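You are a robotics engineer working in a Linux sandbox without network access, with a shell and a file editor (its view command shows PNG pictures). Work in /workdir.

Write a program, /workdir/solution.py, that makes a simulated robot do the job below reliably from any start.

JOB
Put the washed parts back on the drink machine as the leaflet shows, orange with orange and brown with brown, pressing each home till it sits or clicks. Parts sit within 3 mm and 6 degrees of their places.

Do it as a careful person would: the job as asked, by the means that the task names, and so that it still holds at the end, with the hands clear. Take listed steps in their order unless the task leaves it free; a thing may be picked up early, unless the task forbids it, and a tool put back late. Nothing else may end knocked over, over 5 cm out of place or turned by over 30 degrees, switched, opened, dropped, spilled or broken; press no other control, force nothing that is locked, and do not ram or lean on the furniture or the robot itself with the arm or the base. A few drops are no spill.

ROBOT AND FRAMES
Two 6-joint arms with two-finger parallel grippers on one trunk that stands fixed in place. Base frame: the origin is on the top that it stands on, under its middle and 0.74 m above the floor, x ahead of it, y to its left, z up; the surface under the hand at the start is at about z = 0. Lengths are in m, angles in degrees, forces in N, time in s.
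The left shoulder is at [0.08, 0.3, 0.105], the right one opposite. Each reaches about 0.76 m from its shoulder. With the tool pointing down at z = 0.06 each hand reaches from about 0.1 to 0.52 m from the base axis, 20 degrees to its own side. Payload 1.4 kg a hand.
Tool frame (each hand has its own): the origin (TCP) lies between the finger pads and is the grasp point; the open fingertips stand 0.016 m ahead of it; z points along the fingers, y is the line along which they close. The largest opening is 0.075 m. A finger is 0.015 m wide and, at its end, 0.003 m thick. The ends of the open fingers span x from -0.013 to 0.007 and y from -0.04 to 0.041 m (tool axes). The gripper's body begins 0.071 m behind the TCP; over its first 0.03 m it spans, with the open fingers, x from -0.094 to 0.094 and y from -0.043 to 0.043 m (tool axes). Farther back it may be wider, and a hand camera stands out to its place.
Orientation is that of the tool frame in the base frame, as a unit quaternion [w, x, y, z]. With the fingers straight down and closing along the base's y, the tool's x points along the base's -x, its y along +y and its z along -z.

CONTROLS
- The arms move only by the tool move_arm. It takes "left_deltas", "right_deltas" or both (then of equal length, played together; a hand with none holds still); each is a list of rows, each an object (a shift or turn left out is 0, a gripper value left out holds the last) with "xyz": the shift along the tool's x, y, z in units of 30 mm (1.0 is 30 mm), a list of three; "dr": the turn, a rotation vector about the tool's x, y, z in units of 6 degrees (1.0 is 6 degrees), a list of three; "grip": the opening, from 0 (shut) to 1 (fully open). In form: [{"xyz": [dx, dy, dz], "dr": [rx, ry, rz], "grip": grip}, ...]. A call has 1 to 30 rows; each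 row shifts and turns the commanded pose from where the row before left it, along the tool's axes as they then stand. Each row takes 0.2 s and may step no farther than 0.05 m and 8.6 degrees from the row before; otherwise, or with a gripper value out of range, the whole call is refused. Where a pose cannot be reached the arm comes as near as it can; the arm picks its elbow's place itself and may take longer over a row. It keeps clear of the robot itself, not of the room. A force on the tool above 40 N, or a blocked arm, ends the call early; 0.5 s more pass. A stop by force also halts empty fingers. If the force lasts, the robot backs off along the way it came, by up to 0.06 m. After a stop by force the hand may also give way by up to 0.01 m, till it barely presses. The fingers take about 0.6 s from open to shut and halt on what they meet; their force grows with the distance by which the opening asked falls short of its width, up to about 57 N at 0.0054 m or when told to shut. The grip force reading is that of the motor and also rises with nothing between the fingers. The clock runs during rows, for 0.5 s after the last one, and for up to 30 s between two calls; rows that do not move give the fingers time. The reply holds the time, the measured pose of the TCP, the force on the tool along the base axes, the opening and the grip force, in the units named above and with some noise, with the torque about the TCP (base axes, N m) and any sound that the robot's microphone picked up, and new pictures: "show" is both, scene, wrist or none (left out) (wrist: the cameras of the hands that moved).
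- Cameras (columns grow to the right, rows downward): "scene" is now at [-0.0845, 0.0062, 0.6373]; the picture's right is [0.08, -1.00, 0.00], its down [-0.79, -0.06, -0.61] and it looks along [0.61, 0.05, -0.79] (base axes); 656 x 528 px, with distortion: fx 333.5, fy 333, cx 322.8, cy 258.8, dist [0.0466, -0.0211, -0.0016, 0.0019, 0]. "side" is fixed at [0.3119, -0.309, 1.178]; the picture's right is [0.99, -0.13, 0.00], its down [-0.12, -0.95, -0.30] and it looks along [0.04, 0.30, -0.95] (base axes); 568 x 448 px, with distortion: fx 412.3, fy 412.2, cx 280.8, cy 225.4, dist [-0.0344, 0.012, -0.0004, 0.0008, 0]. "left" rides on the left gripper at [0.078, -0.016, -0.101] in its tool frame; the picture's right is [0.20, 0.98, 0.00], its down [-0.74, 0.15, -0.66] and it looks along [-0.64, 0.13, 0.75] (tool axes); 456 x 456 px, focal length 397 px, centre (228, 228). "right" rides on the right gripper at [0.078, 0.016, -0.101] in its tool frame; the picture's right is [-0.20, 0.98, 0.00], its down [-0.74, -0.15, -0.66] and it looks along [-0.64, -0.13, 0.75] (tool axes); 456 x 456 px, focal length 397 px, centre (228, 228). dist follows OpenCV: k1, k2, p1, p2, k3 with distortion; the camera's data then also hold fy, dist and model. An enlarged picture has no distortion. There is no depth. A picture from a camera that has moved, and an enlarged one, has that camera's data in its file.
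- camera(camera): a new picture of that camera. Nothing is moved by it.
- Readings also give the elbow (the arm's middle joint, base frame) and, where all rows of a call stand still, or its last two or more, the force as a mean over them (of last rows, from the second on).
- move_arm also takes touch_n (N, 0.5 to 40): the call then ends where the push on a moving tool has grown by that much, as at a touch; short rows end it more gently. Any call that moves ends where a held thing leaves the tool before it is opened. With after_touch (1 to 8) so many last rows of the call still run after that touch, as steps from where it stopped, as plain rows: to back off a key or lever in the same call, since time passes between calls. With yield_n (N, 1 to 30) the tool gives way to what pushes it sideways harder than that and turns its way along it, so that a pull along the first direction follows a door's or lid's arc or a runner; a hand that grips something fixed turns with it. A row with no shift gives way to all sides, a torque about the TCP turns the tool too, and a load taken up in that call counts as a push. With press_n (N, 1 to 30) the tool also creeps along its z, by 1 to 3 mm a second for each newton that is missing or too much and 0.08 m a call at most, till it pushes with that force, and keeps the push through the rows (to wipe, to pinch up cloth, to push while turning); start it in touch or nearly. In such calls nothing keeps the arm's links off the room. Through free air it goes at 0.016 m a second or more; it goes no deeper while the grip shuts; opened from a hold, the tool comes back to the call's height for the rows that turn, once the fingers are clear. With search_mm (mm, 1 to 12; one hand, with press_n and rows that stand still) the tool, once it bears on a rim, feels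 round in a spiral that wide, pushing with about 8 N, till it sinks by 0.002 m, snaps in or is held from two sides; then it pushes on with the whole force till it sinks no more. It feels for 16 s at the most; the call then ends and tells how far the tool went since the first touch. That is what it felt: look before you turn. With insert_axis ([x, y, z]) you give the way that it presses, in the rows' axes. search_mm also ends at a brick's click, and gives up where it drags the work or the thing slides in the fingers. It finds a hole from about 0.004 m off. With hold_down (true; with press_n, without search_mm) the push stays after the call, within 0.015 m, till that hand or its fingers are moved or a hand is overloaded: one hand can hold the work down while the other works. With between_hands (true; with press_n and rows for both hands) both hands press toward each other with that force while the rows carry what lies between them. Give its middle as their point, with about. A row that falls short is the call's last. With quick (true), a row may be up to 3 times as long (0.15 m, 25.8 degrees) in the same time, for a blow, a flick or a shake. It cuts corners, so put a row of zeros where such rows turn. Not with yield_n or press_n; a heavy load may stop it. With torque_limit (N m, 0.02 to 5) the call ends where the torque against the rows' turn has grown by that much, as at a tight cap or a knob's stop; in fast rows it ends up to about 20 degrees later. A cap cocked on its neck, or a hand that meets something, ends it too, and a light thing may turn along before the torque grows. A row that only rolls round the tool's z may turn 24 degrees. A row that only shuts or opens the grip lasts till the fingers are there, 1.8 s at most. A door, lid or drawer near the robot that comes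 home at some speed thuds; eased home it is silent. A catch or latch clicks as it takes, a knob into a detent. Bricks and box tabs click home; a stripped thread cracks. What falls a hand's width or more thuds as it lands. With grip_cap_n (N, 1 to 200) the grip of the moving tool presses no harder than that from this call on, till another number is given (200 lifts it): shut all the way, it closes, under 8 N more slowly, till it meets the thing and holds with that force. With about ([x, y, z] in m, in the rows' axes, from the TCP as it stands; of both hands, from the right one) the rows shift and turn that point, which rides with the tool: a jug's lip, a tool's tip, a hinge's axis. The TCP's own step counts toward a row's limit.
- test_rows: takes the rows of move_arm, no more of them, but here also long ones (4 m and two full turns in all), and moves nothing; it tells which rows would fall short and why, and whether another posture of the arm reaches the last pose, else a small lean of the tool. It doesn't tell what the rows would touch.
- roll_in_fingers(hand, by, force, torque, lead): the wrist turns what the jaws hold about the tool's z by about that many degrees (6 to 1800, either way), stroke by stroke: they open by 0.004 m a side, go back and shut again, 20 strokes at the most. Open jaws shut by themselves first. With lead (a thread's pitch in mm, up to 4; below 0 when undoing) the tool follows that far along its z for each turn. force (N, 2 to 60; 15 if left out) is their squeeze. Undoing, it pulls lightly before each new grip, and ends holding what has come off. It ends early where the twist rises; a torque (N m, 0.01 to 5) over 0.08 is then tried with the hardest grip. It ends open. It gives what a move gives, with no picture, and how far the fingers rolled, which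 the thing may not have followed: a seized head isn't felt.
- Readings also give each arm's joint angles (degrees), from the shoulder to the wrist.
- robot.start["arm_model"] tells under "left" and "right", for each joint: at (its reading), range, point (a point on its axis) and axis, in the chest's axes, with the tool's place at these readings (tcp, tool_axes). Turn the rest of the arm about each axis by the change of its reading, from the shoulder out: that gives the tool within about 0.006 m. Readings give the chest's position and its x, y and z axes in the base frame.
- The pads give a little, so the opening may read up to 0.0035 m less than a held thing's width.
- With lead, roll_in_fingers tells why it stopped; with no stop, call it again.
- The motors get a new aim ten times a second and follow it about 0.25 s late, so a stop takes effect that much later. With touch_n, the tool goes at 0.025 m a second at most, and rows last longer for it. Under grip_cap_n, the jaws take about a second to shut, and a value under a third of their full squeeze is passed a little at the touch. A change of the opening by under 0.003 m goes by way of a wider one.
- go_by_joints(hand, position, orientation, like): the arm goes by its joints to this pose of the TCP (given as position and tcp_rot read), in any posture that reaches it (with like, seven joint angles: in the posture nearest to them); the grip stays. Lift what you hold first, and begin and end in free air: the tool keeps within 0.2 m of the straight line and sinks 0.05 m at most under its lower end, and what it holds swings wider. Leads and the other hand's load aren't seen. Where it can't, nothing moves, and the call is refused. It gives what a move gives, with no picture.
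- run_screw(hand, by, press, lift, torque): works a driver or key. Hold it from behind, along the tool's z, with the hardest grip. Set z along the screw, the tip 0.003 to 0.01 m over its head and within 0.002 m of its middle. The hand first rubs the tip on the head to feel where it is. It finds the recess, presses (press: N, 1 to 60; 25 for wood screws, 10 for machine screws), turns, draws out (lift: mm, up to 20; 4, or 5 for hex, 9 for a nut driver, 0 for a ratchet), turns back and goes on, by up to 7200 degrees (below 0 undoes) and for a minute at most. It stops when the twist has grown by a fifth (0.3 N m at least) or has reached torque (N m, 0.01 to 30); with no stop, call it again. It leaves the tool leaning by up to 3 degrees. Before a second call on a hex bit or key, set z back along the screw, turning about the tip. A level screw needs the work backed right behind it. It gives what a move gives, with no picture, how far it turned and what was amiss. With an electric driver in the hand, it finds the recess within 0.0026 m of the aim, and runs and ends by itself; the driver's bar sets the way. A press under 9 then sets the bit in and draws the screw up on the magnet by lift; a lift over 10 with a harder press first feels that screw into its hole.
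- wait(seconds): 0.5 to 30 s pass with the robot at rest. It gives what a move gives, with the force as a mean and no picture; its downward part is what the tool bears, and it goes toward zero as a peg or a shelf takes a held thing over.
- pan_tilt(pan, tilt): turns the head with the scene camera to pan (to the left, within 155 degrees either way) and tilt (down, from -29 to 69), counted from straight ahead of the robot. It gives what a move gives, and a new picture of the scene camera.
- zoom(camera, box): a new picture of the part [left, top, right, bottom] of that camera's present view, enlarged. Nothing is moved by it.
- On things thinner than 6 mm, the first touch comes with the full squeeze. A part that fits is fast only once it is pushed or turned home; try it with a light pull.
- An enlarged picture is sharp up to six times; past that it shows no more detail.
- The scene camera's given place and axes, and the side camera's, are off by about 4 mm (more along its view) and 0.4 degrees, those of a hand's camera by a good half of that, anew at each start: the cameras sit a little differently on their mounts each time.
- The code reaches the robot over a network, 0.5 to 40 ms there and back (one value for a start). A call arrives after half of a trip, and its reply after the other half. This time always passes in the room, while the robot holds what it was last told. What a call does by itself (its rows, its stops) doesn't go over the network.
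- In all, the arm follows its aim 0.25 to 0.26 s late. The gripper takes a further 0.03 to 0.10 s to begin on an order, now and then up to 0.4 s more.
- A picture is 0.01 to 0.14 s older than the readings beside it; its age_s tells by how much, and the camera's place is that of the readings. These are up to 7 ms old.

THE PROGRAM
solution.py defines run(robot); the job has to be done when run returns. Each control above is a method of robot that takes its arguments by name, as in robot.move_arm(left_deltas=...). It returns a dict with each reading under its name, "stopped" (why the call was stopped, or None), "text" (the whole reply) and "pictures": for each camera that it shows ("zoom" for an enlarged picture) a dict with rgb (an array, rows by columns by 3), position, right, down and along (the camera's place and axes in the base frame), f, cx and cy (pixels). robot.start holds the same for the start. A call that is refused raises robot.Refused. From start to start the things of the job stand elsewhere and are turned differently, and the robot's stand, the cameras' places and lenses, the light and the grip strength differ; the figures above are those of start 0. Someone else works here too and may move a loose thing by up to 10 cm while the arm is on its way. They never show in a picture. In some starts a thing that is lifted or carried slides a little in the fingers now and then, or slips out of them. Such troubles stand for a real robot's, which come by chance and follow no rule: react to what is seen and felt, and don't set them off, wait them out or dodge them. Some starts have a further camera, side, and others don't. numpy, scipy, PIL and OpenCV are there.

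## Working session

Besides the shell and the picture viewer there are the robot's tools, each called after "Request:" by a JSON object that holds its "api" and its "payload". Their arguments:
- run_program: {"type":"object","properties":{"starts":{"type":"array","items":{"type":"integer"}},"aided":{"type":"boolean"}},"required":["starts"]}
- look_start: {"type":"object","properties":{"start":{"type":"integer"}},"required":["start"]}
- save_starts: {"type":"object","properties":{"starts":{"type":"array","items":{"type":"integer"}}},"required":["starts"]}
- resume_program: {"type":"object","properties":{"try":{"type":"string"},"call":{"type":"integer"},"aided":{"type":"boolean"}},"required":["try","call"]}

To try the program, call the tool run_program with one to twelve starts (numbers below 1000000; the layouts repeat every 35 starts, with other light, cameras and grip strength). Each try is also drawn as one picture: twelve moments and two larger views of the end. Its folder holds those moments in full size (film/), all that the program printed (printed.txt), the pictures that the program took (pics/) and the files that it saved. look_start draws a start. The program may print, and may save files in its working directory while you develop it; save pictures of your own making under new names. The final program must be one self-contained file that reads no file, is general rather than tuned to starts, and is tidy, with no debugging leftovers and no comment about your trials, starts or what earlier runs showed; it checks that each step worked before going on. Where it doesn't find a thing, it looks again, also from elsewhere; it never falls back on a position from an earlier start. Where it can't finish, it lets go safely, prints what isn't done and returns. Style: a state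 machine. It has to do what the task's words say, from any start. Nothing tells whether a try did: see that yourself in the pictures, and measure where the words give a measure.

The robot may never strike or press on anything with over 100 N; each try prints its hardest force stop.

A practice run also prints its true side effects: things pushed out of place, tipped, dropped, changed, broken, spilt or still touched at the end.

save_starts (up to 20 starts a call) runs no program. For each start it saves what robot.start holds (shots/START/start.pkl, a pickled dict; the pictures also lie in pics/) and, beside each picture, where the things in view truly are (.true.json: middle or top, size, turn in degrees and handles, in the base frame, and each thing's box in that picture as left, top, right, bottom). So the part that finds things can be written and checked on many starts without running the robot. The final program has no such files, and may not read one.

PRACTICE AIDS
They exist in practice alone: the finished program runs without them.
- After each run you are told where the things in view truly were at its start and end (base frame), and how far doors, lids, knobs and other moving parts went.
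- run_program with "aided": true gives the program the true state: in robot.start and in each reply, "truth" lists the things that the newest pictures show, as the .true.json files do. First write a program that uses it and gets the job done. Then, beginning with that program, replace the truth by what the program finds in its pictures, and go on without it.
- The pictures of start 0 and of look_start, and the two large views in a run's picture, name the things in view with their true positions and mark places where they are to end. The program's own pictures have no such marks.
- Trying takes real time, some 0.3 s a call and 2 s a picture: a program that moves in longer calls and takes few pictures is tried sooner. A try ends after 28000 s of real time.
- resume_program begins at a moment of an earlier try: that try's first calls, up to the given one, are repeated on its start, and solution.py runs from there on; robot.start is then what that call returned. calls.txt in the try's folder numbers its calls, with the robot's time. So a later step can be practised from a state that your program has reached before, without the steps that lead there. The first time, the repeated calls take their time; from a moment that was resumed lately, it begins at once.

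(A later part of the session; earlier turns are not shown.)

```bash
cd /workdir && cat src/80_bench.py && cat src/35_parts.py
```

```text
# --------------------------------------------------------------------------
# The bench: all that is known of where things are, and how it is found out
# --------------------------------------------------------------------------

def lying(xy, yaw):
    return spread(xy, xy, 0.05, 0.02, 0.02, yaw)


class Bench:
    def __init__(self, robot):
        self.robot = robot
        self.arms = {side: Arm(robot, side) for side in SIDES}
        self.machine = Body("machine", machine_shape(), shift(300))
        self.table = Body("table", table_shape(), None, self.machine)
        self.fixtures = [self.table, Body("others", keep_out_shape(), None, self.machine), Body("trunk", trunk_shape())]
        self.mats = {side: Body("mat", mat_shape(side)) for side in SIDES}
        self.parts = [Part(kind, side, self.mats[side]) for kind in KINDS for side in kind.sides]
        self.head, self.overview, self.views, self.seen = Frame(), None, [], []

    @property
    def things(self):
        return [self.machine, *self.mats.values(), *self.parts]

    @property
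    def scene(self):
        return [self.table, *self.things, *(body for arm in self.arms.values() for body in arm.bodies)]

    def standing(self, *but):
        """All but the arms and what they hold."""
        return [body for body in self.fixtures + self.things
                if body not in but and not any(body.rides_on(arm.hand) for arm in self.arms.values())]

    def obstacles(self, arm, *but):
        return self.standing(*but) + self.arms[-arm.side].bodies

    def zoom(self, point, factor):
        return enlarged(self.robot, "scene", self.overview, point, factor)

    def survey(self):
        """Find the machine and the two mats with the head's camera."""
        picture = self.robot.pan_tilt(pan=0, tilt=52)["pictures"]["scene"]
        self.head.local = camera_pose(picture)
        self.overview = View(picture, self.head)
        scene = [self.table]
        for frame in (self.machine, *self.mats.values()):
            if frame is not self.machine:
                frame.local = self.machine.local @ shift(110, 275 * (1 if frame is self.mats[LEFT] else -1))
            bodies = [body for body in self.things if body.rides_on(frame)]
            scene += bodies
            grid = lattice((130, 5), (160 if frame is self.machine else 80, 5), yaw=(12, 3))
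            starts = sweep(edge_sets([self.overview], bodies, scene, 8), frame, grid, 1.3, 4)
            settle_on([self.overview], bodies, scene, {frame: (frame.local, lying(200, 20))}, starts)
        views = [self.zoom(frame.middle, 3) for frame in (self.machine, *self.mats.values())]
        priors = {frame: (frame.local, lying(10, 3)) for frame in (self.machine, *self.mats.values())}
        priors[self.head] = (self.head.local, spread(4, 4, 6, 0.4, 0.4, 0.4))
        for reaches in ((12, 8, 5), (5, 4, 3)):
            sets = edge_sets(views, self.things, self.scene, 10)
            refine(sets, priors, reaches)
        self.seen = sets

    def onlookers(self, watcher, subject):
        """Enlarged pictures of a part from the head and from the other hand, and the doubt about their places."""
        span = np.linalg.norm(subject.shape.high - subject.shape.low) + 80 * MM
        views = [enlarged(self.robot, camera, whole, subject.middle,
                          np.linalg.norm(subject.middle - whole.world[:3, 3]) * whole.size[1] / whole.focal[1] / span)
                 for camera, whole in ((watcher.name, watcher.view), ("scene", self.overview))]
        priors = {watcher.hand: (watcher.hand.local, watcher.doubt() + spread(0.5, 0.5, 0.5, 0.1, 0.1, 0.1)),
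                  self.head: (self.head.local, spread(0.5, 0.5, 0.5, 0.05, 0.05, 0.05))}
        marks = [body for body in self.standing(subject) if body.rides_on(self.machine)]
        sets = edge_sets(views, marks, self.scene, 8)
        grid = watcher.eye.local @ lattice(roll=(2, 0.1), pitch=(2, 0.1)) @ inverse(watcher.eye.local)
        assume(*sweep(sets, watcher.hand, grid, 2.5, 1))
        refine(sets, priors, (9, 6, 4))
        return views, priors

    def look(self, arm, subject=None, watcher=None):
        """Find the hand among the things that its camera shows, and with it the part that it is busy with."""
        views, hand = [arm.picture()], arm.hand
        held = subject is not None and subject.parent is hand
        marks = [body for body in self.things if not body.rides_on(hand)]
        doubt = 4 * arm.doubt() + spread(1, 1, 1, 0.3, 0.3, 0.3)
        priors = {hand: (hand.local, doubt)}
        if held:
            slack = spread(2, 0.7, 2, 1, 2, 1) if watcher else spread(0.3, 0.7, 0.3, 1, 1, 1)
            priors[subject] = (subject.taken, seen_from(inverse(PAD) @ subject.local, slack))
        sigma = np.sqrt(np.diag(seen_from(arm.eye.local, doubt)))
        swing = min(1.5 * (sigma[3:5].max() + sigma[:2].max() / 0.2) / DEG, 13)
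        grid = lattice(roll=(swing, 0.5), pitch=(swing, 0.5), yaw=(min(1.5 * sigma[5] / DEG, 6), 1.5))
        grid = arm.eye.local @ grid @ inverse(arm.eye.local)
        starts = sweep(edge_sets(views, marks, self.scene, 10), hand, grid, 2.5, 6 if swing > 6 else 2)
        _, left = settle_on(views, self.things, self.scene, priors, starts)
        if watcher:
            others, cameras = self.onlookers(watcher, subject)
            views += others
            if held:
                own = {frame: (frame.local, 9 * left[frame] + spread(1, 1, 1, 0.2, 0.2, 0.2)) for frame in priors}
                starts = [poses_of(priors), *(self.from_outside(others, subject, belief) for belief in (own, priors))]
                settle_on(views, self.things, self.scene, priors, starts, 10)
            priors.update(cameras)
        priors.update({mat: (mat.local, lying(0.5, 0.2)) for mat in self.mats.values()})
        if subject is not None and not held:
            priors[subject] = (subject.local, subject.doubt)
        left = self.fit(views, priors)
        if subject is not None:
            if (subject.placed or self.sight(subject) < min(0.55, subject.clear - 0.06)) and self.shifted(subject):
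                subject.taken = subject.local
                priors[subject] = (subject.local, priors[subject][1] + spread(1, 1, 1, 1, 1, 1) * (not held))
                left = self.fit(views, priors)
            subject.clear = self.sight(subject) if held else 1.0
            if not held:
                subject.doubt = left[subject] + lying(0.2, 0.3)
            elif watcher:
                subject.taken = subject.local
        score = agreement([edges for edges in self.seen if edges.body in marks])
        if score > 0.3:
            arm.learn(left[hand])
        else:
            arm.reckon()
        return score

    def fit(self, views, priors):
        self.views, self.seen = views, edge_sets(views, self.things, self.scene, 4.5 + len(views) / 2)
        return refine(self.seen, priors, (7, 5, 3, 3))

    def from_outside(self, views, part, priors):
        """The poses of a hand and its load that bring the load to where other cameras show it."""
        assume({frame: expected for frame, (expected, _) in priors.items()})
        starts = sweep(edge_sets(views, [part], self.scene, 10), part.parent, lattice(*[(18, 2)] * 3), 2, 2)
        settle_on(views, [part], self.scene, priors, starts, 10)
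        return poses_of(priors)

    def seek(self, views, part, about, grid, doubt, count, scene):
        """Put a part where some views show it best, out of a grid of motions about a pose; tells how well."""
        about = inverse(part.world) @ about
        starts = sweep(edge_sets(views, [part], scene, 9), part, about @ grid @ inverse(about), 2.5, count)
        priors = {part: (part.local, seen_from(inverse(about), doubt))}
        return settle_on(views, [part], self.scene, priors, starts, 6)[0]

    def shifted(self, part):
        """Whether the last pictures show a part better a little way off; it is then put there."""
        before, score, step = part.local, self.sight(part), part.turn_step
        if any(part.parent is arm.hand for arm in self.arms.values()):
            about, doubt, margin = part.parent.world @ PAD, spread(8, 0.7, 8, 2, 12, 2), 0.12
            grid = lattice((12, 1.5), None, (12, 1.5), pitch=(21, 1.5))
        elif part.placed:
            about, doubt, margin, far = part.world, spread(8, 6, 6, 8, 8, 4), 0.06, 8 * part.kind.level
            grid = shift(-far, 0, 4) @ lattice((4 + far, 2), (4, 2), (6, 2), (3 * step, step), (3 * step, step))
        else:
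            about, margin = pose(None, part.middle), 0.1
            doubt = seen_from(inverse(part.world) @ about, part.doubt) + lying(10, 8)
            grid = lattice((16, 2), (16, 2), yaw=(3 * step, step))
        better = self.seek(self.views, part, about, grid, doubt, 3, self.scene) > score + margin
        part.local = part.local if better else before
        return better

    def found(self, view, part, grid, doubt, count):
        """Seek a part on a level, and rate the find by its edges and its colours."""
        score = self.seek([view], part, pose(None, part.middle), grid, doubt, count, [self.table, part])
        return score * min(0.4 + likeness(view, part, self.scene), 1) if score > 0.3 else 0.0

    def search(self, part):
        """Whether the head's camera shows a part on the level where it lay, moved by up to a hand's length."""
        before, view = part.local, self.zoom(part.middle, 3)
        grid = lattice((114, 3), (114, 3), yaw=None if part.kind.turns == ROUND else (24, 6))
        found = self.found(view, part, grid, spread(200, 200, 2, 0.1, 0.1, 30), 8) > 0.4
        part.local, part.doubt = part.local if found else before, spread(4, 4, 2, 0.1, 0.1, 4)
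        self.seen = edge_sets([view], [part], self.scene)
        return found

    def search_all(self, part, camera, whole):
        """Whether a camera shows a fallen part anywhere, whichever way up; nearer places are tried first."""
        before, eye, focal = part.local, whole.world[:3, 3], whole.focal[0]
        last = part.middle
        pace = 100 * MM * focal / eye[2]
        rays = whole.rays(np.array(list(product(*(np.arange(pace / 2, size, pace) for size in whole.size)))))
        spots = eye + rays * trace(self.standing(part), eye, rays)[0][:, None]
        spots = spots[(spots[:, 0] > -50 * MM) & (np.linalg.norm(spots[:, :2] * [1, 0.8], axis=1) < 0.75)]
        best, grid = (0.0, part.local), lattice((69, 3), (69, 3), yaw=(15, 2 * part.turn_step))
        for spot in sorted(spots, key=lambda spot: np.linalg.norm((spot - last)[:2])):
            view = enlarged(self.robot, camera, whole, spot, 1.8 / MM * np.linalg.norm(spot - eye) / focal)
            for rest in part.kind.rests:
                foot = [*carry(rest, part.shape.middle)[:2], carry(rest, part.shape.points)[:, 2].min()]
                part.put(pose(None, spot - foot) @ rest)
                score = self.found(view, part, grid, spread(200, 200, 3, 6, 6, 30), 2)
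                best = max(best, (score, part.local), key=lambda find: find[0])
            if best[0] > 0.5:
                break
        if best[0] < 0.35:
            part.local = before
            return False
        part.local, part.doubt = best[1], spread(4, 4, 4, 4, 4, 4)
        self.ground(part, unit(part.middle - eye))
        return True

    def ground(self, part, way):
        """Slide a part along a line of sight till it rests on something."""
        places = np.array([pose(None, way * far * MM) @ part.world for far in range(-20, 60)])
        touching = clearance(place_beads(places, outline_beads(part.shape)), self.standing(part)) < 0
        if touching.any() and not touching[0]:
            part.put(places[touching.argmax()])

    def missing(self, parts):
        """Those of some parts that the last look should have shown and did not."""
        return [part for part in parts
                if sum(len(edges) for edges in self.seen if edges.body is part) > 30 and self.sight(part) < 0.25]

    def sight(self, part):
        """How well the last look agreed with where a part is thought to be."""
        return agreement([edges for edges in self.seen if edges.body is part])

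    def find_fingers(self, arm):
        """Find how the hand's camera sits on its mount, from the fingers in its picture."""
        view = arm.picture()
        priors = {arm.eye: (arm.eye.local, spread(2, 2, 2, 0.3, 0.3, 0.3))}
        for reaches in ((9, 6, 4), (4, 3)):
            self.seen = edge_sets([view], arm.fingers, arm.fingers)
            refine(self.seen, priors, reaches)
        return agreement(self.seen)


# --------------------------------------------------------------------------
# The parts: where each lies, where it belongs, and how it is held
# --------------------------------------------------------------------------

PAD = shift(-3, 0, 7)
TIPS = np.array([(6, 0, 16), (-8, 0, 16), (-31, 0, -13)]) * MM
WIDEST = 75.0
DOWN, AHEAD = np.array([0.0, 0.0, -1.0]), np.array([1.0, 0.0, 0.0])


def holds(xs, lows, pitches, ys=(0,), yaws=(0,), rolls=(0,)):
    """Poses of the hand on a part: the pads at x and y, the fingertips as low as given, the hand leaning."""
    result = []
    for x, y, low, yaw, pitch, roll in product(xs, ys, lows, yaws, pitches, rolls):
        hand = hand_at(0, 0, 0, yaw, pitch)
        hand[:3, 3] = np.array([x, y, low]) * MM - [*carry(hand, PAD[:3, 3])[:2], carry(hand, TIPS)[:, 2].min()]
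        result.append(spin(x=roll) @ hand)
    return np.array(result)


def corners(xs, y):
    return [(x, s * y, 0) for x in xs for s in SIDES]


@dataclass
class Gate:
    """Where a part meets an opening on its way home."""
    place: np.ndarray           # the part's pose there, from its home
    leads: list                 # the points of it (mm) that have to find the opening
    cant: tuple = None          # by how much one near corner dips, sideways and lengthwise, to go in first

    def stations(self, way, side):
        """The part's poses from the opening on; a canted one slides into a corner before it is levelled."""
        deep = 6 * way
        if not self.cant:
            return [self.place, shift(*deep) @ self.place]
        corner = min(self.leads, key=lambda lead: lead[0] - side * lead[1])
        canted = self.place @ tilt(corner, -side * self.cant[0], -self.cant[1])
        inward = 3.5 * np.array([1, -side, 0])
        return [shift(*inward) @ canted, shift(*deep + inward) @ canted,
                shift(*deep - 1.4 * inward) @ canted, shift(*deep - 1.2 * inward) @ self.place]


@dataclass
class Kind:
    """What is known of a sort of part (mm, degrees, N)."""
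    name: str
    shape: callable
    stand: tuple                # its usual place on the left mat; the right one is a mirror image
    home: tuple                 # its place on the machine, likewise, and its turn there
    width: float                # between the fingers
    grips: np.ndarray           # poses of the hand that hold it
    gates: list
    tumbles: list               # the turns (about x and y) in which it can come to lie when it falls
    sides: tuple = SIDES        # the mats that have one
    seat: str = None            # the part that it goes on, if not the machine itself
    turns: int = 1              # in how many turns about the upright it looks the same
    spare: float = 16           # how much wider than it the fingers open
    weight: float = 0.3
    forces: tuple = (15, 22)    # that press it home, tried one after the other
    clicks: bool = False
    level: bool = False         # whether it goes in from the front, not from above
    rest: np.ndarray = None     # its pose, from its home, where it is let go
    shoves: np.ndarray = None   # poses of the shut hand that push it on from there
    play: tuple = (0,)          # how it can lean where it stands
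    stands: bool = True         # whether it stands safely on the table by itself

    def __post_init__(self):
        self.way = AHEAD if self.level else DOWN
        self.rest = np.eye(4) if self.rest is None else self.rest
        self.opening = min(self.width + self.spare, WIDEST)
        self.alike = np.array([spin(z=360 * i / self.turns) for i in range(self.turns)])
        self.leans = np.array([spin(x=angle) for angle in self.play])
        self.rests = [spin(z=yaw) @ spin(*tumble) for tumble in [(0, 0), *self.tumbles]
                      for yaw in range(0, 360 if max(np.mod(tumble, 180)) else 360 // self.turns, 30)]

    def stations(self, side, gate=0):
        return self.gates[gate].stations(self.way, side)

    def before(self, distance, side, gate=0):
        """Its pose so far before a gate, in the hand on a side."""
        return shift(*-distance * self.way) @ self.stations(side, gate)[0]


ROUND = 24
OVER = (180, 0)
NOSE_UP = tilt((-43.6, 0, 0), y=-10)
KINDS = [
    Kind("pan", pan_shape, (140.5, -9.5, 8), (-11.2, 0, 8, 0), 2.4,
         holds([-46.3], [4.5], range(0, 41, 10), range(-60, 61, 20), (90, -90)),
         [Gate(shift(-107, 0, 3), corners([47.5], 95))], [OVER],
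         sides=(LEFT,), turns=2, spare=14, forces=(1, 4, 7), level=True, rest=shift(-45),
         shoves=holds([-57], [3], (40, 45, 50), (-20, 0, 20), range(-45, 46, 15), (-15, 0, 15))),
    Kind("grille", grille_shape, (140, 22, 8), (-11.2, 0, 18.2, 0), 2.8, holds((-33, -20, 0, 20), [7], range(0, 51, 5)),
         [Gate(shift(z=7.2) @ NOSE_UP, corners([-43.6], 91), (4, 0))], [(169, 0)],
         sides=(RIGHT,), seat="pan", turns=2, spare=12, forces=(2, 4), rest=shift(-4) @ NOSE_UP),
    Kind("nozzle", nozzle_shape, (-140, 57, 9), (0, 50, 104.2, 0), 26.6, holds([0], [22.5], range(0, 46, 5)),
         [Gate(shift(z=20.6), [(0, 0, 0)])], [OVER, (70, 0)], turns=ROUND, forces=(20, 28), clicks=True, stands=False),
    Kind("funnel", funnel_shape, (-140, -10, 9), (0, 50, 129, 0), 53.8, holds([0], [22], range(0, 46, 5)),
         [Gate(shift(z=7), [(0, 0, 0)])], [OVER, (48, 0), (90, 0)], seat="nozzle", turns=ROUND, stands=False),
    Kind("trap", trap_shape, (-135, -93, 8), (0, 50, 160.5, 0), 53.8, holds([0], [6], range(0, 46, 5)),
         [Gate(shift(z=5), corners(both(16), 16))], [OVER, (90, 0)], seat="funnel", turns=ROUND),
    Kind("canister", canister_shape, (0, 0, 8), (86.3, 50, 172.2, 0), 56, holds([10], (45, 58), range(10, 61, 5)),
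         [Gate(shift(z=6.3), corners((-40, 70), 28))], [(90, 0), (-90, 0), OVER, (0, 90)],
         spare=19, weight=2, clicks=True),
    Kind("auger", auger_shape, (0, -73, 23), (77, 50, 195.5, 0), 14.8,
         holds([-64], [-5], range(10, 51, 5), rolls=range(-45, 46, 15)), [Gate(shift(-137), [(75, 0, 0)])], [],
         seat="canister", spare=14, forces=(0, 3), level=True, rest=shift(-18),
         shoves=holds([-84], [-5], (50, 60, 70), yaws=(-30, -15, 0, 15, 30))),
    Kind("chute", chute_shape, (-138, 130, 8), (16.4, 50, 178.9, 0), 40.8, holds((-15, -7), (14, 26), range(-25, 61, 5)),
         [Gate(shift(z=38.3), corners([-5], 19)), Gate(shift(z=9.4), [(14.8, 0, 29)])],
         [OVER, (90, 0), (-90, 0), (0, -90), (0, 70)], seat="canister", forces=(4, 7, 10, 14), clicks=True),
    Kind("lid", lid_shape, (5, 97, 8), (101, 50, 247.2, 0), 13, holds((-14, 0), (10, 13), range(0, 56, 5)),
         [Gate(shift(z=5), corners(both(50.8), 23.9), (5, 3.5))], [OVER, (151, 0)],
         seat="canister", turns=2, clicks=True),
    Kind("panel", panel_shape, (25, -113, 8), (-38.2, 0, 125.4, -90), 5,
         holds((-85, -75, 30, 60, 85), [40], range(0, 61, 10)), [Gate(shift(z=34.6), [(-100, 0, 0), (100, 0, 0)])],
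         [(90, 0), (-90, 0)], sides=(RIGHT,), spare=10, weight=0.6, forces=(4, 8), play=(0, -6, 6), stands=False),
]


class Part(Body):
    def __init__(self, kind, side, mat):
        mirror = np.array([1, side, 1])
        super().__init__(kind.name, kind.shape(side), shift(*kind.stand * mirror), mat)
        self.kind, self.side = kind, side
        self.doubt = spread(2, 2, 0.05, 0.02, 0.02, 3)
        self.taken = None       # its pose in the hand, as last made sure of
        self.clear = 1.0        # how well it was then seen
        self.placed = False     # whether it has been let go on the machine
        self.home = shift(*kind.home[:3] * mirror) @ spin(z=kind.home[3])
        self.title = f"{NAMES[side]} {kind.name}" if len(kind.sides) > 1 else kind.name
        self.turn_step = min(300 * MM / np.linalg.norm(self.shape.high - self.shape.low), 5)

    def goes_on(self, other):
        return self.kind.seat == other.name and (self.side == other.side or len(other.kind.sides) == 1)

    def astray(self):
        """How far it is from its home, in mm and in degrees."""
        between = inverse(self.home) @ self.local
        angle = lean(between) if self.kind.turns == ROUND else np.linalg.norm(turn_vector(between[:3, :3])) / DEG
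        return np.linalg.norm(carry(between, self.shape.middle) - self.shape.middle) / MM, angle
```

```bash
cd /workdir && cat src/60_arm.py src/70_planning.py src/85_grasps.py
```

```text
# --------------------------------------------------------------------------
# An arm: where it truly is, and how to bring it to a pose despite its friction
# --------------------------------------------------------------------------

FRICTION = np.array([0.65, 0.6, 0.8, 0.9, 1.0, 0.7]) * DEG
STIFFNESS = np.array([80.0, 80.0, 80.0, 10.0, 10.0, 10.0])


class Trouble(Exception):
    """A step did not work."""


class Offsets:
    """How far the true joint angles lie from the readings: a Gaussian process fed by the hand's pictures."""

    MEMORY = 80
    FLAWS = np.sqrt([np.diag(spread(*[mm] * 3, *[degrees] * 3))
                     for mm, degrees in [(5.5, 0.55), *[(1, 0.3)] * 5, (2, 0.2)]])

    def __init__(self, chain):
        self.chain = chain
        self.places, self.values, self.noises = np.zeros((0, 6)), np.zeros((0, 6)), np.zeros((0, 6, 6))
        self.solve()

    def causes(self, q):
        """The offsets that come of a typical flaw in each link, each joint's zero and each joint's play."""
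        frames = self.chain.links(q)
        screws = self.chain.screws(frames)
        links = [np.broadcast_to(self.chain.base, frames[0].shape), *frames[:5], frames[6]]
        flaws = np.concatenate([adjoint(link) * size for link, size in zip(links, self.FLAWS)], -1)
        weight = carry_each(frames[5], np.array([[0, 0, 0.07]]))[..., 0, :, None]
        sinking = -(screws[..., :3, :] + np.cross(screws[..., 3:, :], weight, axis=-2))[..., 2:, :]
        zeros = np.broadcast_to(np.eye(6) * DEG, screws.shape)
        return np.concatenate([np.linalg.solve(screws, flaws), 1.2 * zeros, np.tanh(sinking / 0.008) * zeros], -1)

    def kernel(self, q, ages):
        """What is left beyond those causes is alike for postures that are near in place and time."""
        far = ((q[..., None, :] - self.places) ** 2).sum(-1) / DEG ** 2 / 2
        apart = abs(ages - np.arange(len(self.places), 0, -1))
        return (0.05 * np.exp(-far / 50 ** 2) + 0.015 * np.exp(-far / 12 ** 2 - apart / 5)) * DEG ** 2

    def learn(self, q, value, noise):
        self.places, self.values, self.noises = (
            np.concatenate([old, [new]])[-self.MEMORY:]
            for old, new in ((self.places, q), (self.values, value), (self.noises, noise)))
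        self.solve()

    def solve(self):
        causes = self.causes(self.places)
        self.known = causes.reshape(-1, causes.shape[-1])
        among = self.kernel(self.places, np.arange(len(self.places), 0, -1)[:, None])
        among = self.known @ self.known.T + np.kron(among, np.eye(6)) + block_diag(np.zeros((0, 0)), *self.noises)
        self.inverse = np.linalg.inv(among)
        self.weights = self.inverse @ self.values.ravel()

    def at(self, q):
        offsets = self.causes(q) @ (self.weights @ self.known) + self.kernel(q, 1) @ self.weights.reshape(-1, 6)
        return np.clip(offsets, -12 * DEG, 12 * DEG)

    def doubt(self, q):
        causes = self.causes(q)
        tie = causes @ self.known.T + np.kron(self.kernel(q, 0), np.eye(6))
        return causes @ causes.T + 0.065 * DEG ** 2 * np.eye(6) - tie @ self.inverse @ tie.T


class Arm:
    def __init__(self, robot, side):
        self.robot, self.side, self.name = robot, side, NAMES[side]
        self.chain = Chain(robot.start, self.name, side)
        self.offsets = Offsets(self.chain)
        self.hand = Body("hand", None)
        self.eye = Frame(None, self.hand)
        self.fingers = [Body("finger", finger_shape(s), parent=self.hand) for s in SIDES]
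        self.limbs = {link: Body("arm", Shape(post(45, spheres[[0, -1], 2] / MM + [-40, 40], (spheres[-1, 0] / MM, 0, 0))))
                      for link, spheres in LINK_BEADS.items()}
        self.held, self.span, self.view, self.trim, self.clicked = None, 0.0, None, np.zeros(6), False
        self.note(robot.start)
        self.command, self.adrift = self.chain.tool(self.read), True
        self.eye.local = inverse(self.command) @ camera_pose(robot.start["pictures"][self.name])
        self.hand.shape = hand_shape(self.eye.local)

    @property
    def bodies(self):
        return [self.hand, *self.fingers, *self.limbs.values()]

    def ghost(self, q):
        """The arm's bodies as they would stand at other angles."""
        frames = self.chain.links(q)
        return [Body("hand", self.hand.shape, frames[-1]),
                *(Body("finger", finger.shape, frames[-1] @ finger.local) for finger in self.fingers),
                *(Body("arm", limb.shape, frames[link]) for link, limb in self.limbs.items())]

    def note(self, reply):
        """Take in new readings; the position is read more finely than the angles."""
        self.reply = reply
        q = np.array(reply[self.name + "_joint angles"])[JOINTS] * DEG
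        rest = carry(inverse(self.chain.tool(q)), reply[self.name + "_position"])
        self.read = q + np.linalg.pinv(self.chain.jacobian(q)[:3]) @ rest
        self.width = reply[self.name + "_width"] / MM
        for s, finger in zip(SIDES, self.fingers):
            finger.local = shift(y=s * self.width / 2)
        self.reckon()

    def reckon(self):
        self.q = self.read + self.offsets.at(self.read)
        frames = self.chain.links(self.q)
        self.hand.local = frames[-1]
        for link, limb in self.limbs.items():
            limb.local = frames[link]

    def doubt(self):
        jacobian = self.chain.jacobian(self.q)
        return jacobian @ self.offsets.doubt(self.read) @ jacobian.T

    def learn(self, covariance):
        """The hand has been put where a picture shows it."""
        back = np.linalg.inv(self.chain.jacobian(self.q))
        noise = back @ (3 * covariance + spread(0.15, 0.15, 0.15, 0.05, 0.05, 0.05)) @ back.T
        self.offsets.learn(self.read, self.chain.joints(self.hand.local) - self.read, noise)
        self.reckon()

    def reading(self, q):
        """What the joints read when they truly stand at q."""
        return q - self.offsets.at(q - self.offsets.at(q))

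    def line(self, goal, start=None):
        """True joint angles along the straight way of the hand to a pose."""
        start = self.hand.world if start is None else start
        return self.chain.joints(np.array([blend(start, goal, share) for share in np.linspace(0, 1, 9)]))

    def paced(self, path, pace):
        """Readings along a path of true angles, a row apart, each led by the friction that it meets."""
        if np.isnan(path).any():
            raise Trouble("the pose is out of reach")
        fine = np.vstack([np.linspace(a, b, int(abs(b - a).max() / DEG) + 2)[1:] for a, b in zip(path, path[1:])])
        fine = self.reading(np.vstack([path[:1], fine]))
        tools = self.chain.tool(fine)
        steps = np.array([difference(a, b) for a, b in zip(tools, tools[1:])])
        cost = np.maximum(np.linalg.norm(steps[:, :3], axis=1) / MM, np.linalg.norm(steps[:, 3:], axis=1) / DEG * 5)
        spent = np.r_[0, np.cumsum(cost + 1e-9)]
        marks = np.linspace(0, spent[-1], int(spent[-1] / pace) + 2)
        rows = np.array([np.interp(marks, spent, joint) for joint in fine.T]).T
        ahead = rows[np.minimum(np.arange(1, len(rows)) + 1, len(rows) - 1)] - rows[np.maximum(np.arange(len(rows) - 1) - 2, 0)]
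        return list(rows[1:] + FRICTION * np.tanh(ahead / (0.2 * DEG)))

    def send(self, readings, opening=None):
        """Command a row for each set of readings."""
        if self.adrift:
            self.anchor()
        rows, readings = [], np.array(readings)
        if self.held is not None:
            weight, middle = -self.held.kind.weight * DOWN, carry(self.held.local, self.held.shape.middle)
            readings = readings + [self.yielding(q, weight, middle) for q in readings]
        for tool in self.chain.tool(readings):
            step = difference(self.command, tool)
            count = int(max(np.linalg.norm(step[:3]) / (48 * MM), np.linalg.norm(step[3:]) / (8.4 * DEG))) + 1
            for left in range(count, 0, -1):
                step = difference(self.command, tool) / left
                self.command = self.command @ motion(step)
                rows.append({"xyz": (step[:3] / (30 * MM)).tolist(), "dr": (step[3:] / (6 * DEG)).tolist()})
        if opening is not None:
            rows[0]["grip"] = min(opening / WIDEST, 1.0)
        for first in range(0, len(rows), 30):
            self.call(rows[first:first + 30])

    def call(self, rows):
        reply = self.robot.move_arm(**{self.name + "_deltas": rows})
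        self.note(reply)
        self.clicked |= any(sound in str(reply.get("heard")) for sound in ("snap", "click"))
        if reply["stopped"] or "out of reach" in reply["text"]:
            self.command, self.adrift = self.chain.tool(self.read), True
            raise Trouble(reply["stopped"] or "the pose is out of reach")
        if self.held is not None and not self.holding():
            raise Trouble("it slipped out of the fingers")

    def holding(self):
        """Whether the fingers stand as wide as what they are meant to hold."""
        return self.width > 0.6 and abs(self.width - self.span) < 4

    def anchor(self):
        """Rows add to a command that a stop leaves unknown; a move by joints sets it outright."""
        tool = self.chain.tool(self.read)
        x, y, z, w = Rotation.from_matrix(tool[:3, :3]).as_quat().tolist()
        self.note(self.robot.go_by_joints(hand=self.name, position=tool[:3, 3].tolist(), orientation=[w, x, y, z],
                                          like=self.reply[self.name + "_joint angles"]))
        self.command, self.adrift = tool, False

    def travel(self, path, pace=30, opening=None):
        self.trim = self.trim * np.exp(-np.linalg.norm(path[-1] - self.q) / 0.5)
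        rows = self.paced(path, pace)
        self.send(np.array([*rows, rows[-1], rows[-1], self.reading(path[-1])]) + self.trim, opening)
        if opening is not None and abs(self.width - opening) > 4:
            raise Trouble("the fingers have met something")

    def glide(self, goal, pace=12):
        self.travel(self.line(goal), pace)

    def approach(self, goal, way, points, within=0.8):
        """Come to a pose along a way, over and over, till points of the hand lie on their lines within so many mm."""
        q, back = self.reading(self.chain.joints(np.array([goal, pose(None, -6 * MM * way) @ goal])))
        side = np.where(q >= back, 1, -1)
        lead, back = 1.2 * FRICTION * side, back - 0.4 * DEG * side
        for gain in (0.9, 0.7, 0.5, 0.5):
            self.send(np.array([*[back - lead] * 3, (back + q) / 2 + lead, *[q + lead] * 3, q]) + self.trim)
            self.trim = np.clip(self.trim + gain * (q - self.read), -1.5 * DEG, 1.5 * DEG)
            miss = (carry(self.hand.world, points) - carry(goal, points)) / MM
            if np.linalg.norm(np.cross(miss, way), axis=1).max() < within and abs(miss @ way).max() < 3 * within:
                return

    def yielding(self, q, force, point):
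        """How far the command has to lead the joints for a force (N, world axes) at a point of the hand."""
        force = self.chain.tool(q)[:3, :3].T @ force
        return self.chain.jacobian(q).T @ np.r_[force, np.cross(point, force)] / STIFFNESS

    def feel(self, goals):
        """Go slowly through some poses that lie just past a touch."""
        rows = []
        for start, goal in zip([self.hand.world, *goals], goals):
            rows += self.paced(self.line(goal, start), 3)
            rows += rows[-1:]
        self.send(np.array(rows) + self.trim)

    def push(self, goal, way, point, force, pace=4):
        """Go straight to a pose, bear on it with a force along a way, and ease off."""
        path = self.line(goal)
        rows, q = self.paced(path, pace), self.reading(path[-1])
        rows += [q + self.yielding(q, force * share * way, point) for share in (0.2, 0.4, 0.6, 0.8, 1, 1, 1, 0.5)]
        self.send(np.array([*rows, q]) + self.trim)
        self.send([self.read + self.trim] * 2)

    def grip(self, opening):
        self.call([{"grip": min(opening / WIDEST, 1.0)}, {}])

    def picture(self):
        self.view = View(self.robot.camera(camera=self.name)["pictures"][self.name], self.eye)
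        return self.view


# --------------------------------------------------------------------------
# Planning: postures and ways that keep clear of things
# --------------------------------------------------------------------------

LEVERS = np.array([0.4, 0.4, 0.35, 0.25, 0.2, 0.12])
MARGINS = ((24, 0.15), (18, 0.1), (13, 0.05), (9, 0.02), (7, 0.0))


def outline_beads(shape, count=60):
    """Points that outline a shape, as spheres of no size."""
    points = np.vstack([shape.points, *(piece.core() for piece in shape.turned)])
    chosen, far = [], np.full(len(points), FAR)
    for _ in range(count):
        chosen.append(points[far.argmax()])
        far = np.minimum(far, np.linalg.norm(points - chosen[-1], axis=1))
    return np.c_[chosen, np.zeros(count)]


class Room:
    """The gaps between an arm, with its fingers so far open and perhaps a load, and some bodies."""

    def __init__(self, arm, bodies, opening, load=None):
        self.arm, self.bodies = arm, bodies
        self.hand = hand_beads(arm.eye.local, opening * MM)
        self.bulk = self.hand[self.hand[:, 3] > 10 * MM]
        if load is not None:
            spheres = place_beads(load.local, outline_beads(load.shape))
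            self.hand, self.bulk = np.vstack([self.hand, spheres]), np.vstack([self.bulk, spheres])

    def leeway(self, q):
        return self.arm.chain.leeway(q - self.arm.offsets.at(q))

    def gaps(self, q):
        frames = self.arm.chain.links(q)
        spheres = [place_beads(frames[-1], self.hand)] + [place_beads(frames[i], LINK_BEADS[i]) for i in (2, 3)]
        own = carry_each(np.linalg.inv(frames[1]) @ frames[-1], self.bulk[:, :3])
        own[..., 2] -= np.clip(own[..., 2], 0, UPPER_ARM * MM)
        own = (np.linalg.norm(own, axis=-1) - self.bulk[:, 3] - 45 * MM).min(-1)
        return np.minimum(clearance(np.concatenate(spheres, -2), self.bodies), own)

    def strain(self, poses):
        """How near each pose of the hand comes to a joint's end or to touching; infinite where it gets there."""
        q = self.arm.chain.joints(poses)
        leeway, strain = self.leeway(q), np.full(q.shape[:-1], np.inf)
        able = leeway > 2
        if able.any():
            gaps = self.gaps(q[able]) / MM
            strain[able] = np.where(gaps > 1, 6 / (leeway[able] - 1) + 4 / np.maximum(gaps - 0.5, 0.5), np.inf)
        return strain

    def route(self, goal):
        """A path of joint angles to a posture, clear by a margin that shrinks toward tight ends."""
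        if not np.isfinite(goal).all():
            raise Trouble("the pose is out of reach")
        chain, ends = self.arm.chain, np.array([self.arm.q, goal])
        slack, leeway = self.gaps(ends) - 1.5 * MM, min(self.leeway(ends).min() - 1, 4)

        def fits(q):
            near = np.linalg.norm((q[:, None] - ends) * LEVERS, axis=-1)
            wanted = np.minimum((slack + growth * near).min(1), margin * MM)
            return (self.gaps(q) > wanted) & (self.leeway(q) > leeway)

        def passable(a, b):
            return fits(np.linspace(a, b, int(np.linalg.norm((a - b) * LEVERS) / (9 * MM)) + 3)[1:-1]).all()

        random, nodes = np.random.default_rng(0), np.zeros((0, 6))
        exits = [shift(*np.multiply(way, far)) @ tool for tool in chain.tool(ends) for far in (20, 45, 80, 130, 190)
                 for way in ((0, 0, 1), (-0.5, 0, 0.9), (-1, 0, 0.2), (0, 0.7, 0.7), (0, -0.7, 0.7))]
        for margin, growth in MARGINS:
            if passable(*ends):
                return ends
            fresh = chain.joints(np.vstack([exits, scattered(chain, ends, 700, random)]))
            fresh = fresh[self.leeway(fresh) > leeway]
            nodes = np.vstack([ends, np.unique(np.vstack([nodes[2:], fresh[fits(fresh)][:220]]), axis=0)])
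            path = shortest(nodes, passable)
            if path is not None:
                return path
        raise Trouble("no free way was found")


def scattered(chain, ends, count, random):
    """Poses of the hand between two postures, moved some way and mostly up."""
    share = np.clip(random.uniform(-0.3, 1.3, (count, 1)), 0, 1)
    reach = random.uniform(0.015, 0.15, (count, 1))
    steps = (random.normal(size=(count, 6)) * [0.7, 0.7, 0.7, 1.5, 2, 2] + [-0.3, 0, 0.7, 0, -1, 0]) * reach
    tools = chain.tool(ends[0] + share * (ends[1] - ends[0]))
    tools[:, :3, :3] = Rotation.from_rotvec(steps[:, 3:]).as_matrix() @ tools[:, :3, :3]
    tools[:, :3, 3] += steps[:, :3]
    return tools


def shortest(nodes, passable):
    """A way from the first posture to the second by short steps between the others, with corners cut; or None."""
    lengths = np.linalg.norm((nodes[:, None] - nodes) * LEVERS, axis=-1)
    near = lengths.argsort(1).argsort(1) <= np.where(np.arange(len(nodes)) < 2, 25, 10)[:, None]
    lengths, free = np.where(near | near.T, lengths + 5 * lengths ** 2, 0), set()
    for _ in range(200):
        before = dijkstra(lengths, True, 1, return_predecessors=True)[1]
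        if before[0] < 0:
            return None
        way = [0]
        while way[-1] != 1:
            way.append(before[way[-1]])
        for i, j in set(zip(way, way[1:])) - free:
            if passable(nodes[i], nodes[j]):
                free.add((i, j))
            else:
                lengths[i, j] = lengths[j, i] = 0
        if free >= set(zip(way, way[1:])):
            path, kept = nodes[way], [0]
            while kept[-1] < len(path) - 1:
                later = range(len(path) - 1, kept[-1] + 1, -1)
                kept.append(next((i for i in later if passable(path[kept[-1]], path[i])), kept[-1] + 1))
            return path[kept]
    return None


# --------------------------------------------------------------------------
# Choosing a hand and a grip for a part, and a spot where it can change grips
# --------------------------------------------------------------------------

@dataclass
class Grasp:
    strain: float
    arm: Arm
    grip: np.ndarray            # the hand's pose in the part's frame
    lean: np.ndarray            # how the part leans once it is gripped
    spot: np.ndarray = None     # where it is set down first, if it cannot go straight home


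class Planner:
    def __init__(self, bench, part):
        self.bench, self.part, self.kind = bench, part, part.kind
        self.rooms = {side: Room(arm, bench.standing(part), part.kind.opening) for side, arm in bench.arms.items()}
        self.grips = part.kind.alike[:, None] @ part.kind.grips
        pads = (part.kind.grips @ PAD)[:, :2, 3]
        self.lever = np.linalg.norm(pads - part.shape.middle[:2], axis=1) * part.kind.weight * 15

    def lifting(self, side, places, grips):
        """The strain of gripping the part at places and lifting it."""
        hands = places @ grips
        return self.rooms[side].strain(hands) + self.rooms[side].strain(shift(z=15) @ hands)

    def placing(self, side, grips):
        """The strain of putting the part in."""
        home = self.bench.machine.world @ self.part.home
        stations = (self.kind.before(10, side), self.kind.rest)
        return sum(self.rooms[side].strain(home @ station @ grips) for station in stations)

    def grasp(self):
        """The easiest way to take the part home, straight if that is possible."""
        picks, puts, straight = [], [], []
        for side, arm in self.bench.arms.items():
            leans = self.part.world @ self.kind.leans[:, None, None]
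            pick = self.lifting(side, leans, self.grips) + (np.arange(len(leans)) > 0)[:, None, None] + self.lever
            put = self.placing(side, self.grips).min(0) + (side != self.part.side)
            for i in range(len(put)):
                lean, alike = np.unravel_index(pick[..., i].argmin(), pick.shape[:2])
                picks.append(Grasp(pick[lean, alike, i], arm, self.grips[alike, i], self.kind.leans[lean]))
                puts.append(Grasp(put[i] + self.lever[i], arm, self.kind.grips[i], np.eye(4)))
                straight.append(replace(picks[-1], strain=picks[-1].strain + put[i]))
        best = easiest(straight, 1)
        if not best or best[0].strain > 8:
            best = easiest(best + self.by_way_of_table(easiest(picks, 8), easiest(filter(self.above_table, puts), 6)), 1)
        if not best:
            raise Trouble("no grip reaches it")
        return best[0]

    def above_table(self, grasp):
        spheres = place_beads(grasp.grip, self.rooms[grasp.arm.side].bulk)
        return (spheres[:, 2] - spheres[:, 3]).min() > self.part.shape.low[2] + 3 * MM

    def spots(self):
        """Free places on the table before the machine and the mats."""
        foot = -self.part.shape.low[2] / MM
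        places = np.array([shift(x, y, foot) @ spin(z=yaw)
                           for x, y, yaw in product(range(40, 241, 20), range(-360, 361, 30), range(-180, 180, 15))])
        beside = [body for body in self.bench.standing(self.part) if body is not self.bench.table]
        gaps = clearance(place_beads(places, outline_beads(self.part.shape, 24)), beside) / MM
        return places[gaps > 12], 20 / (gaps[gaps > 12] - 5)

    def by_way_of_table(self, picks, puts):
        """Grasps that bring the part to a spot from which one of the other grips takes it home."""
        if not picks or not puts:
            return []
        spots, tight = self.spots()
        leeways = [np.array([g.arm.chain.leeway(g.arm.chain.joints(spots @ g.grip)) for g in grasps])
                   for grasps in (picks, puts)]
        likely = np.argsort(tight + 12 / np.maximum(np.minimum(leeways[0].max(0), leeways[1].max(0)), 0.1))[:300]
        spots, tight = spots[likely], tight[likely]
        first, second = (np.array([g.strain + self.lifting(g.arm.side, spots, g.grip) for g in grasps])
                         for grasps in (picks, puts))
        total = first[:, None] + second + tight + 2
        for i, j, k in zip(*np.unravel_index(np.argsort(total.ravel())[:200], total.shape)):
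            if self.kind.stands or self.apart(picks[i], puts[j], spots[k]):
                return [replace(picks[i], strain=total[i, j, k], spot=spots[k])]
        return []

    def apart(self, giver, taker, spot):
        """Whether two hands can hold the part at the same time."""
        ghost = giver.arm.ghost(giver.arm.chain.joints(spot @ giver.grip))
        hands = np.array([spot @ taker.grip, shift(z=35) @ spot @ taker.grip])
        return giver.arm is not taker.arm and (
            Room(taker.arm, ghost, self.kind.opening).gaps(taker.arm.chain.joints(hands)) > 8 * MM).all()


def easiest(grasps, count):
    return sorted((grasp for grasp in grasps if np.isfinite(grasp.strain)), key=lambda grasp: grasp.strain)[:count]
```

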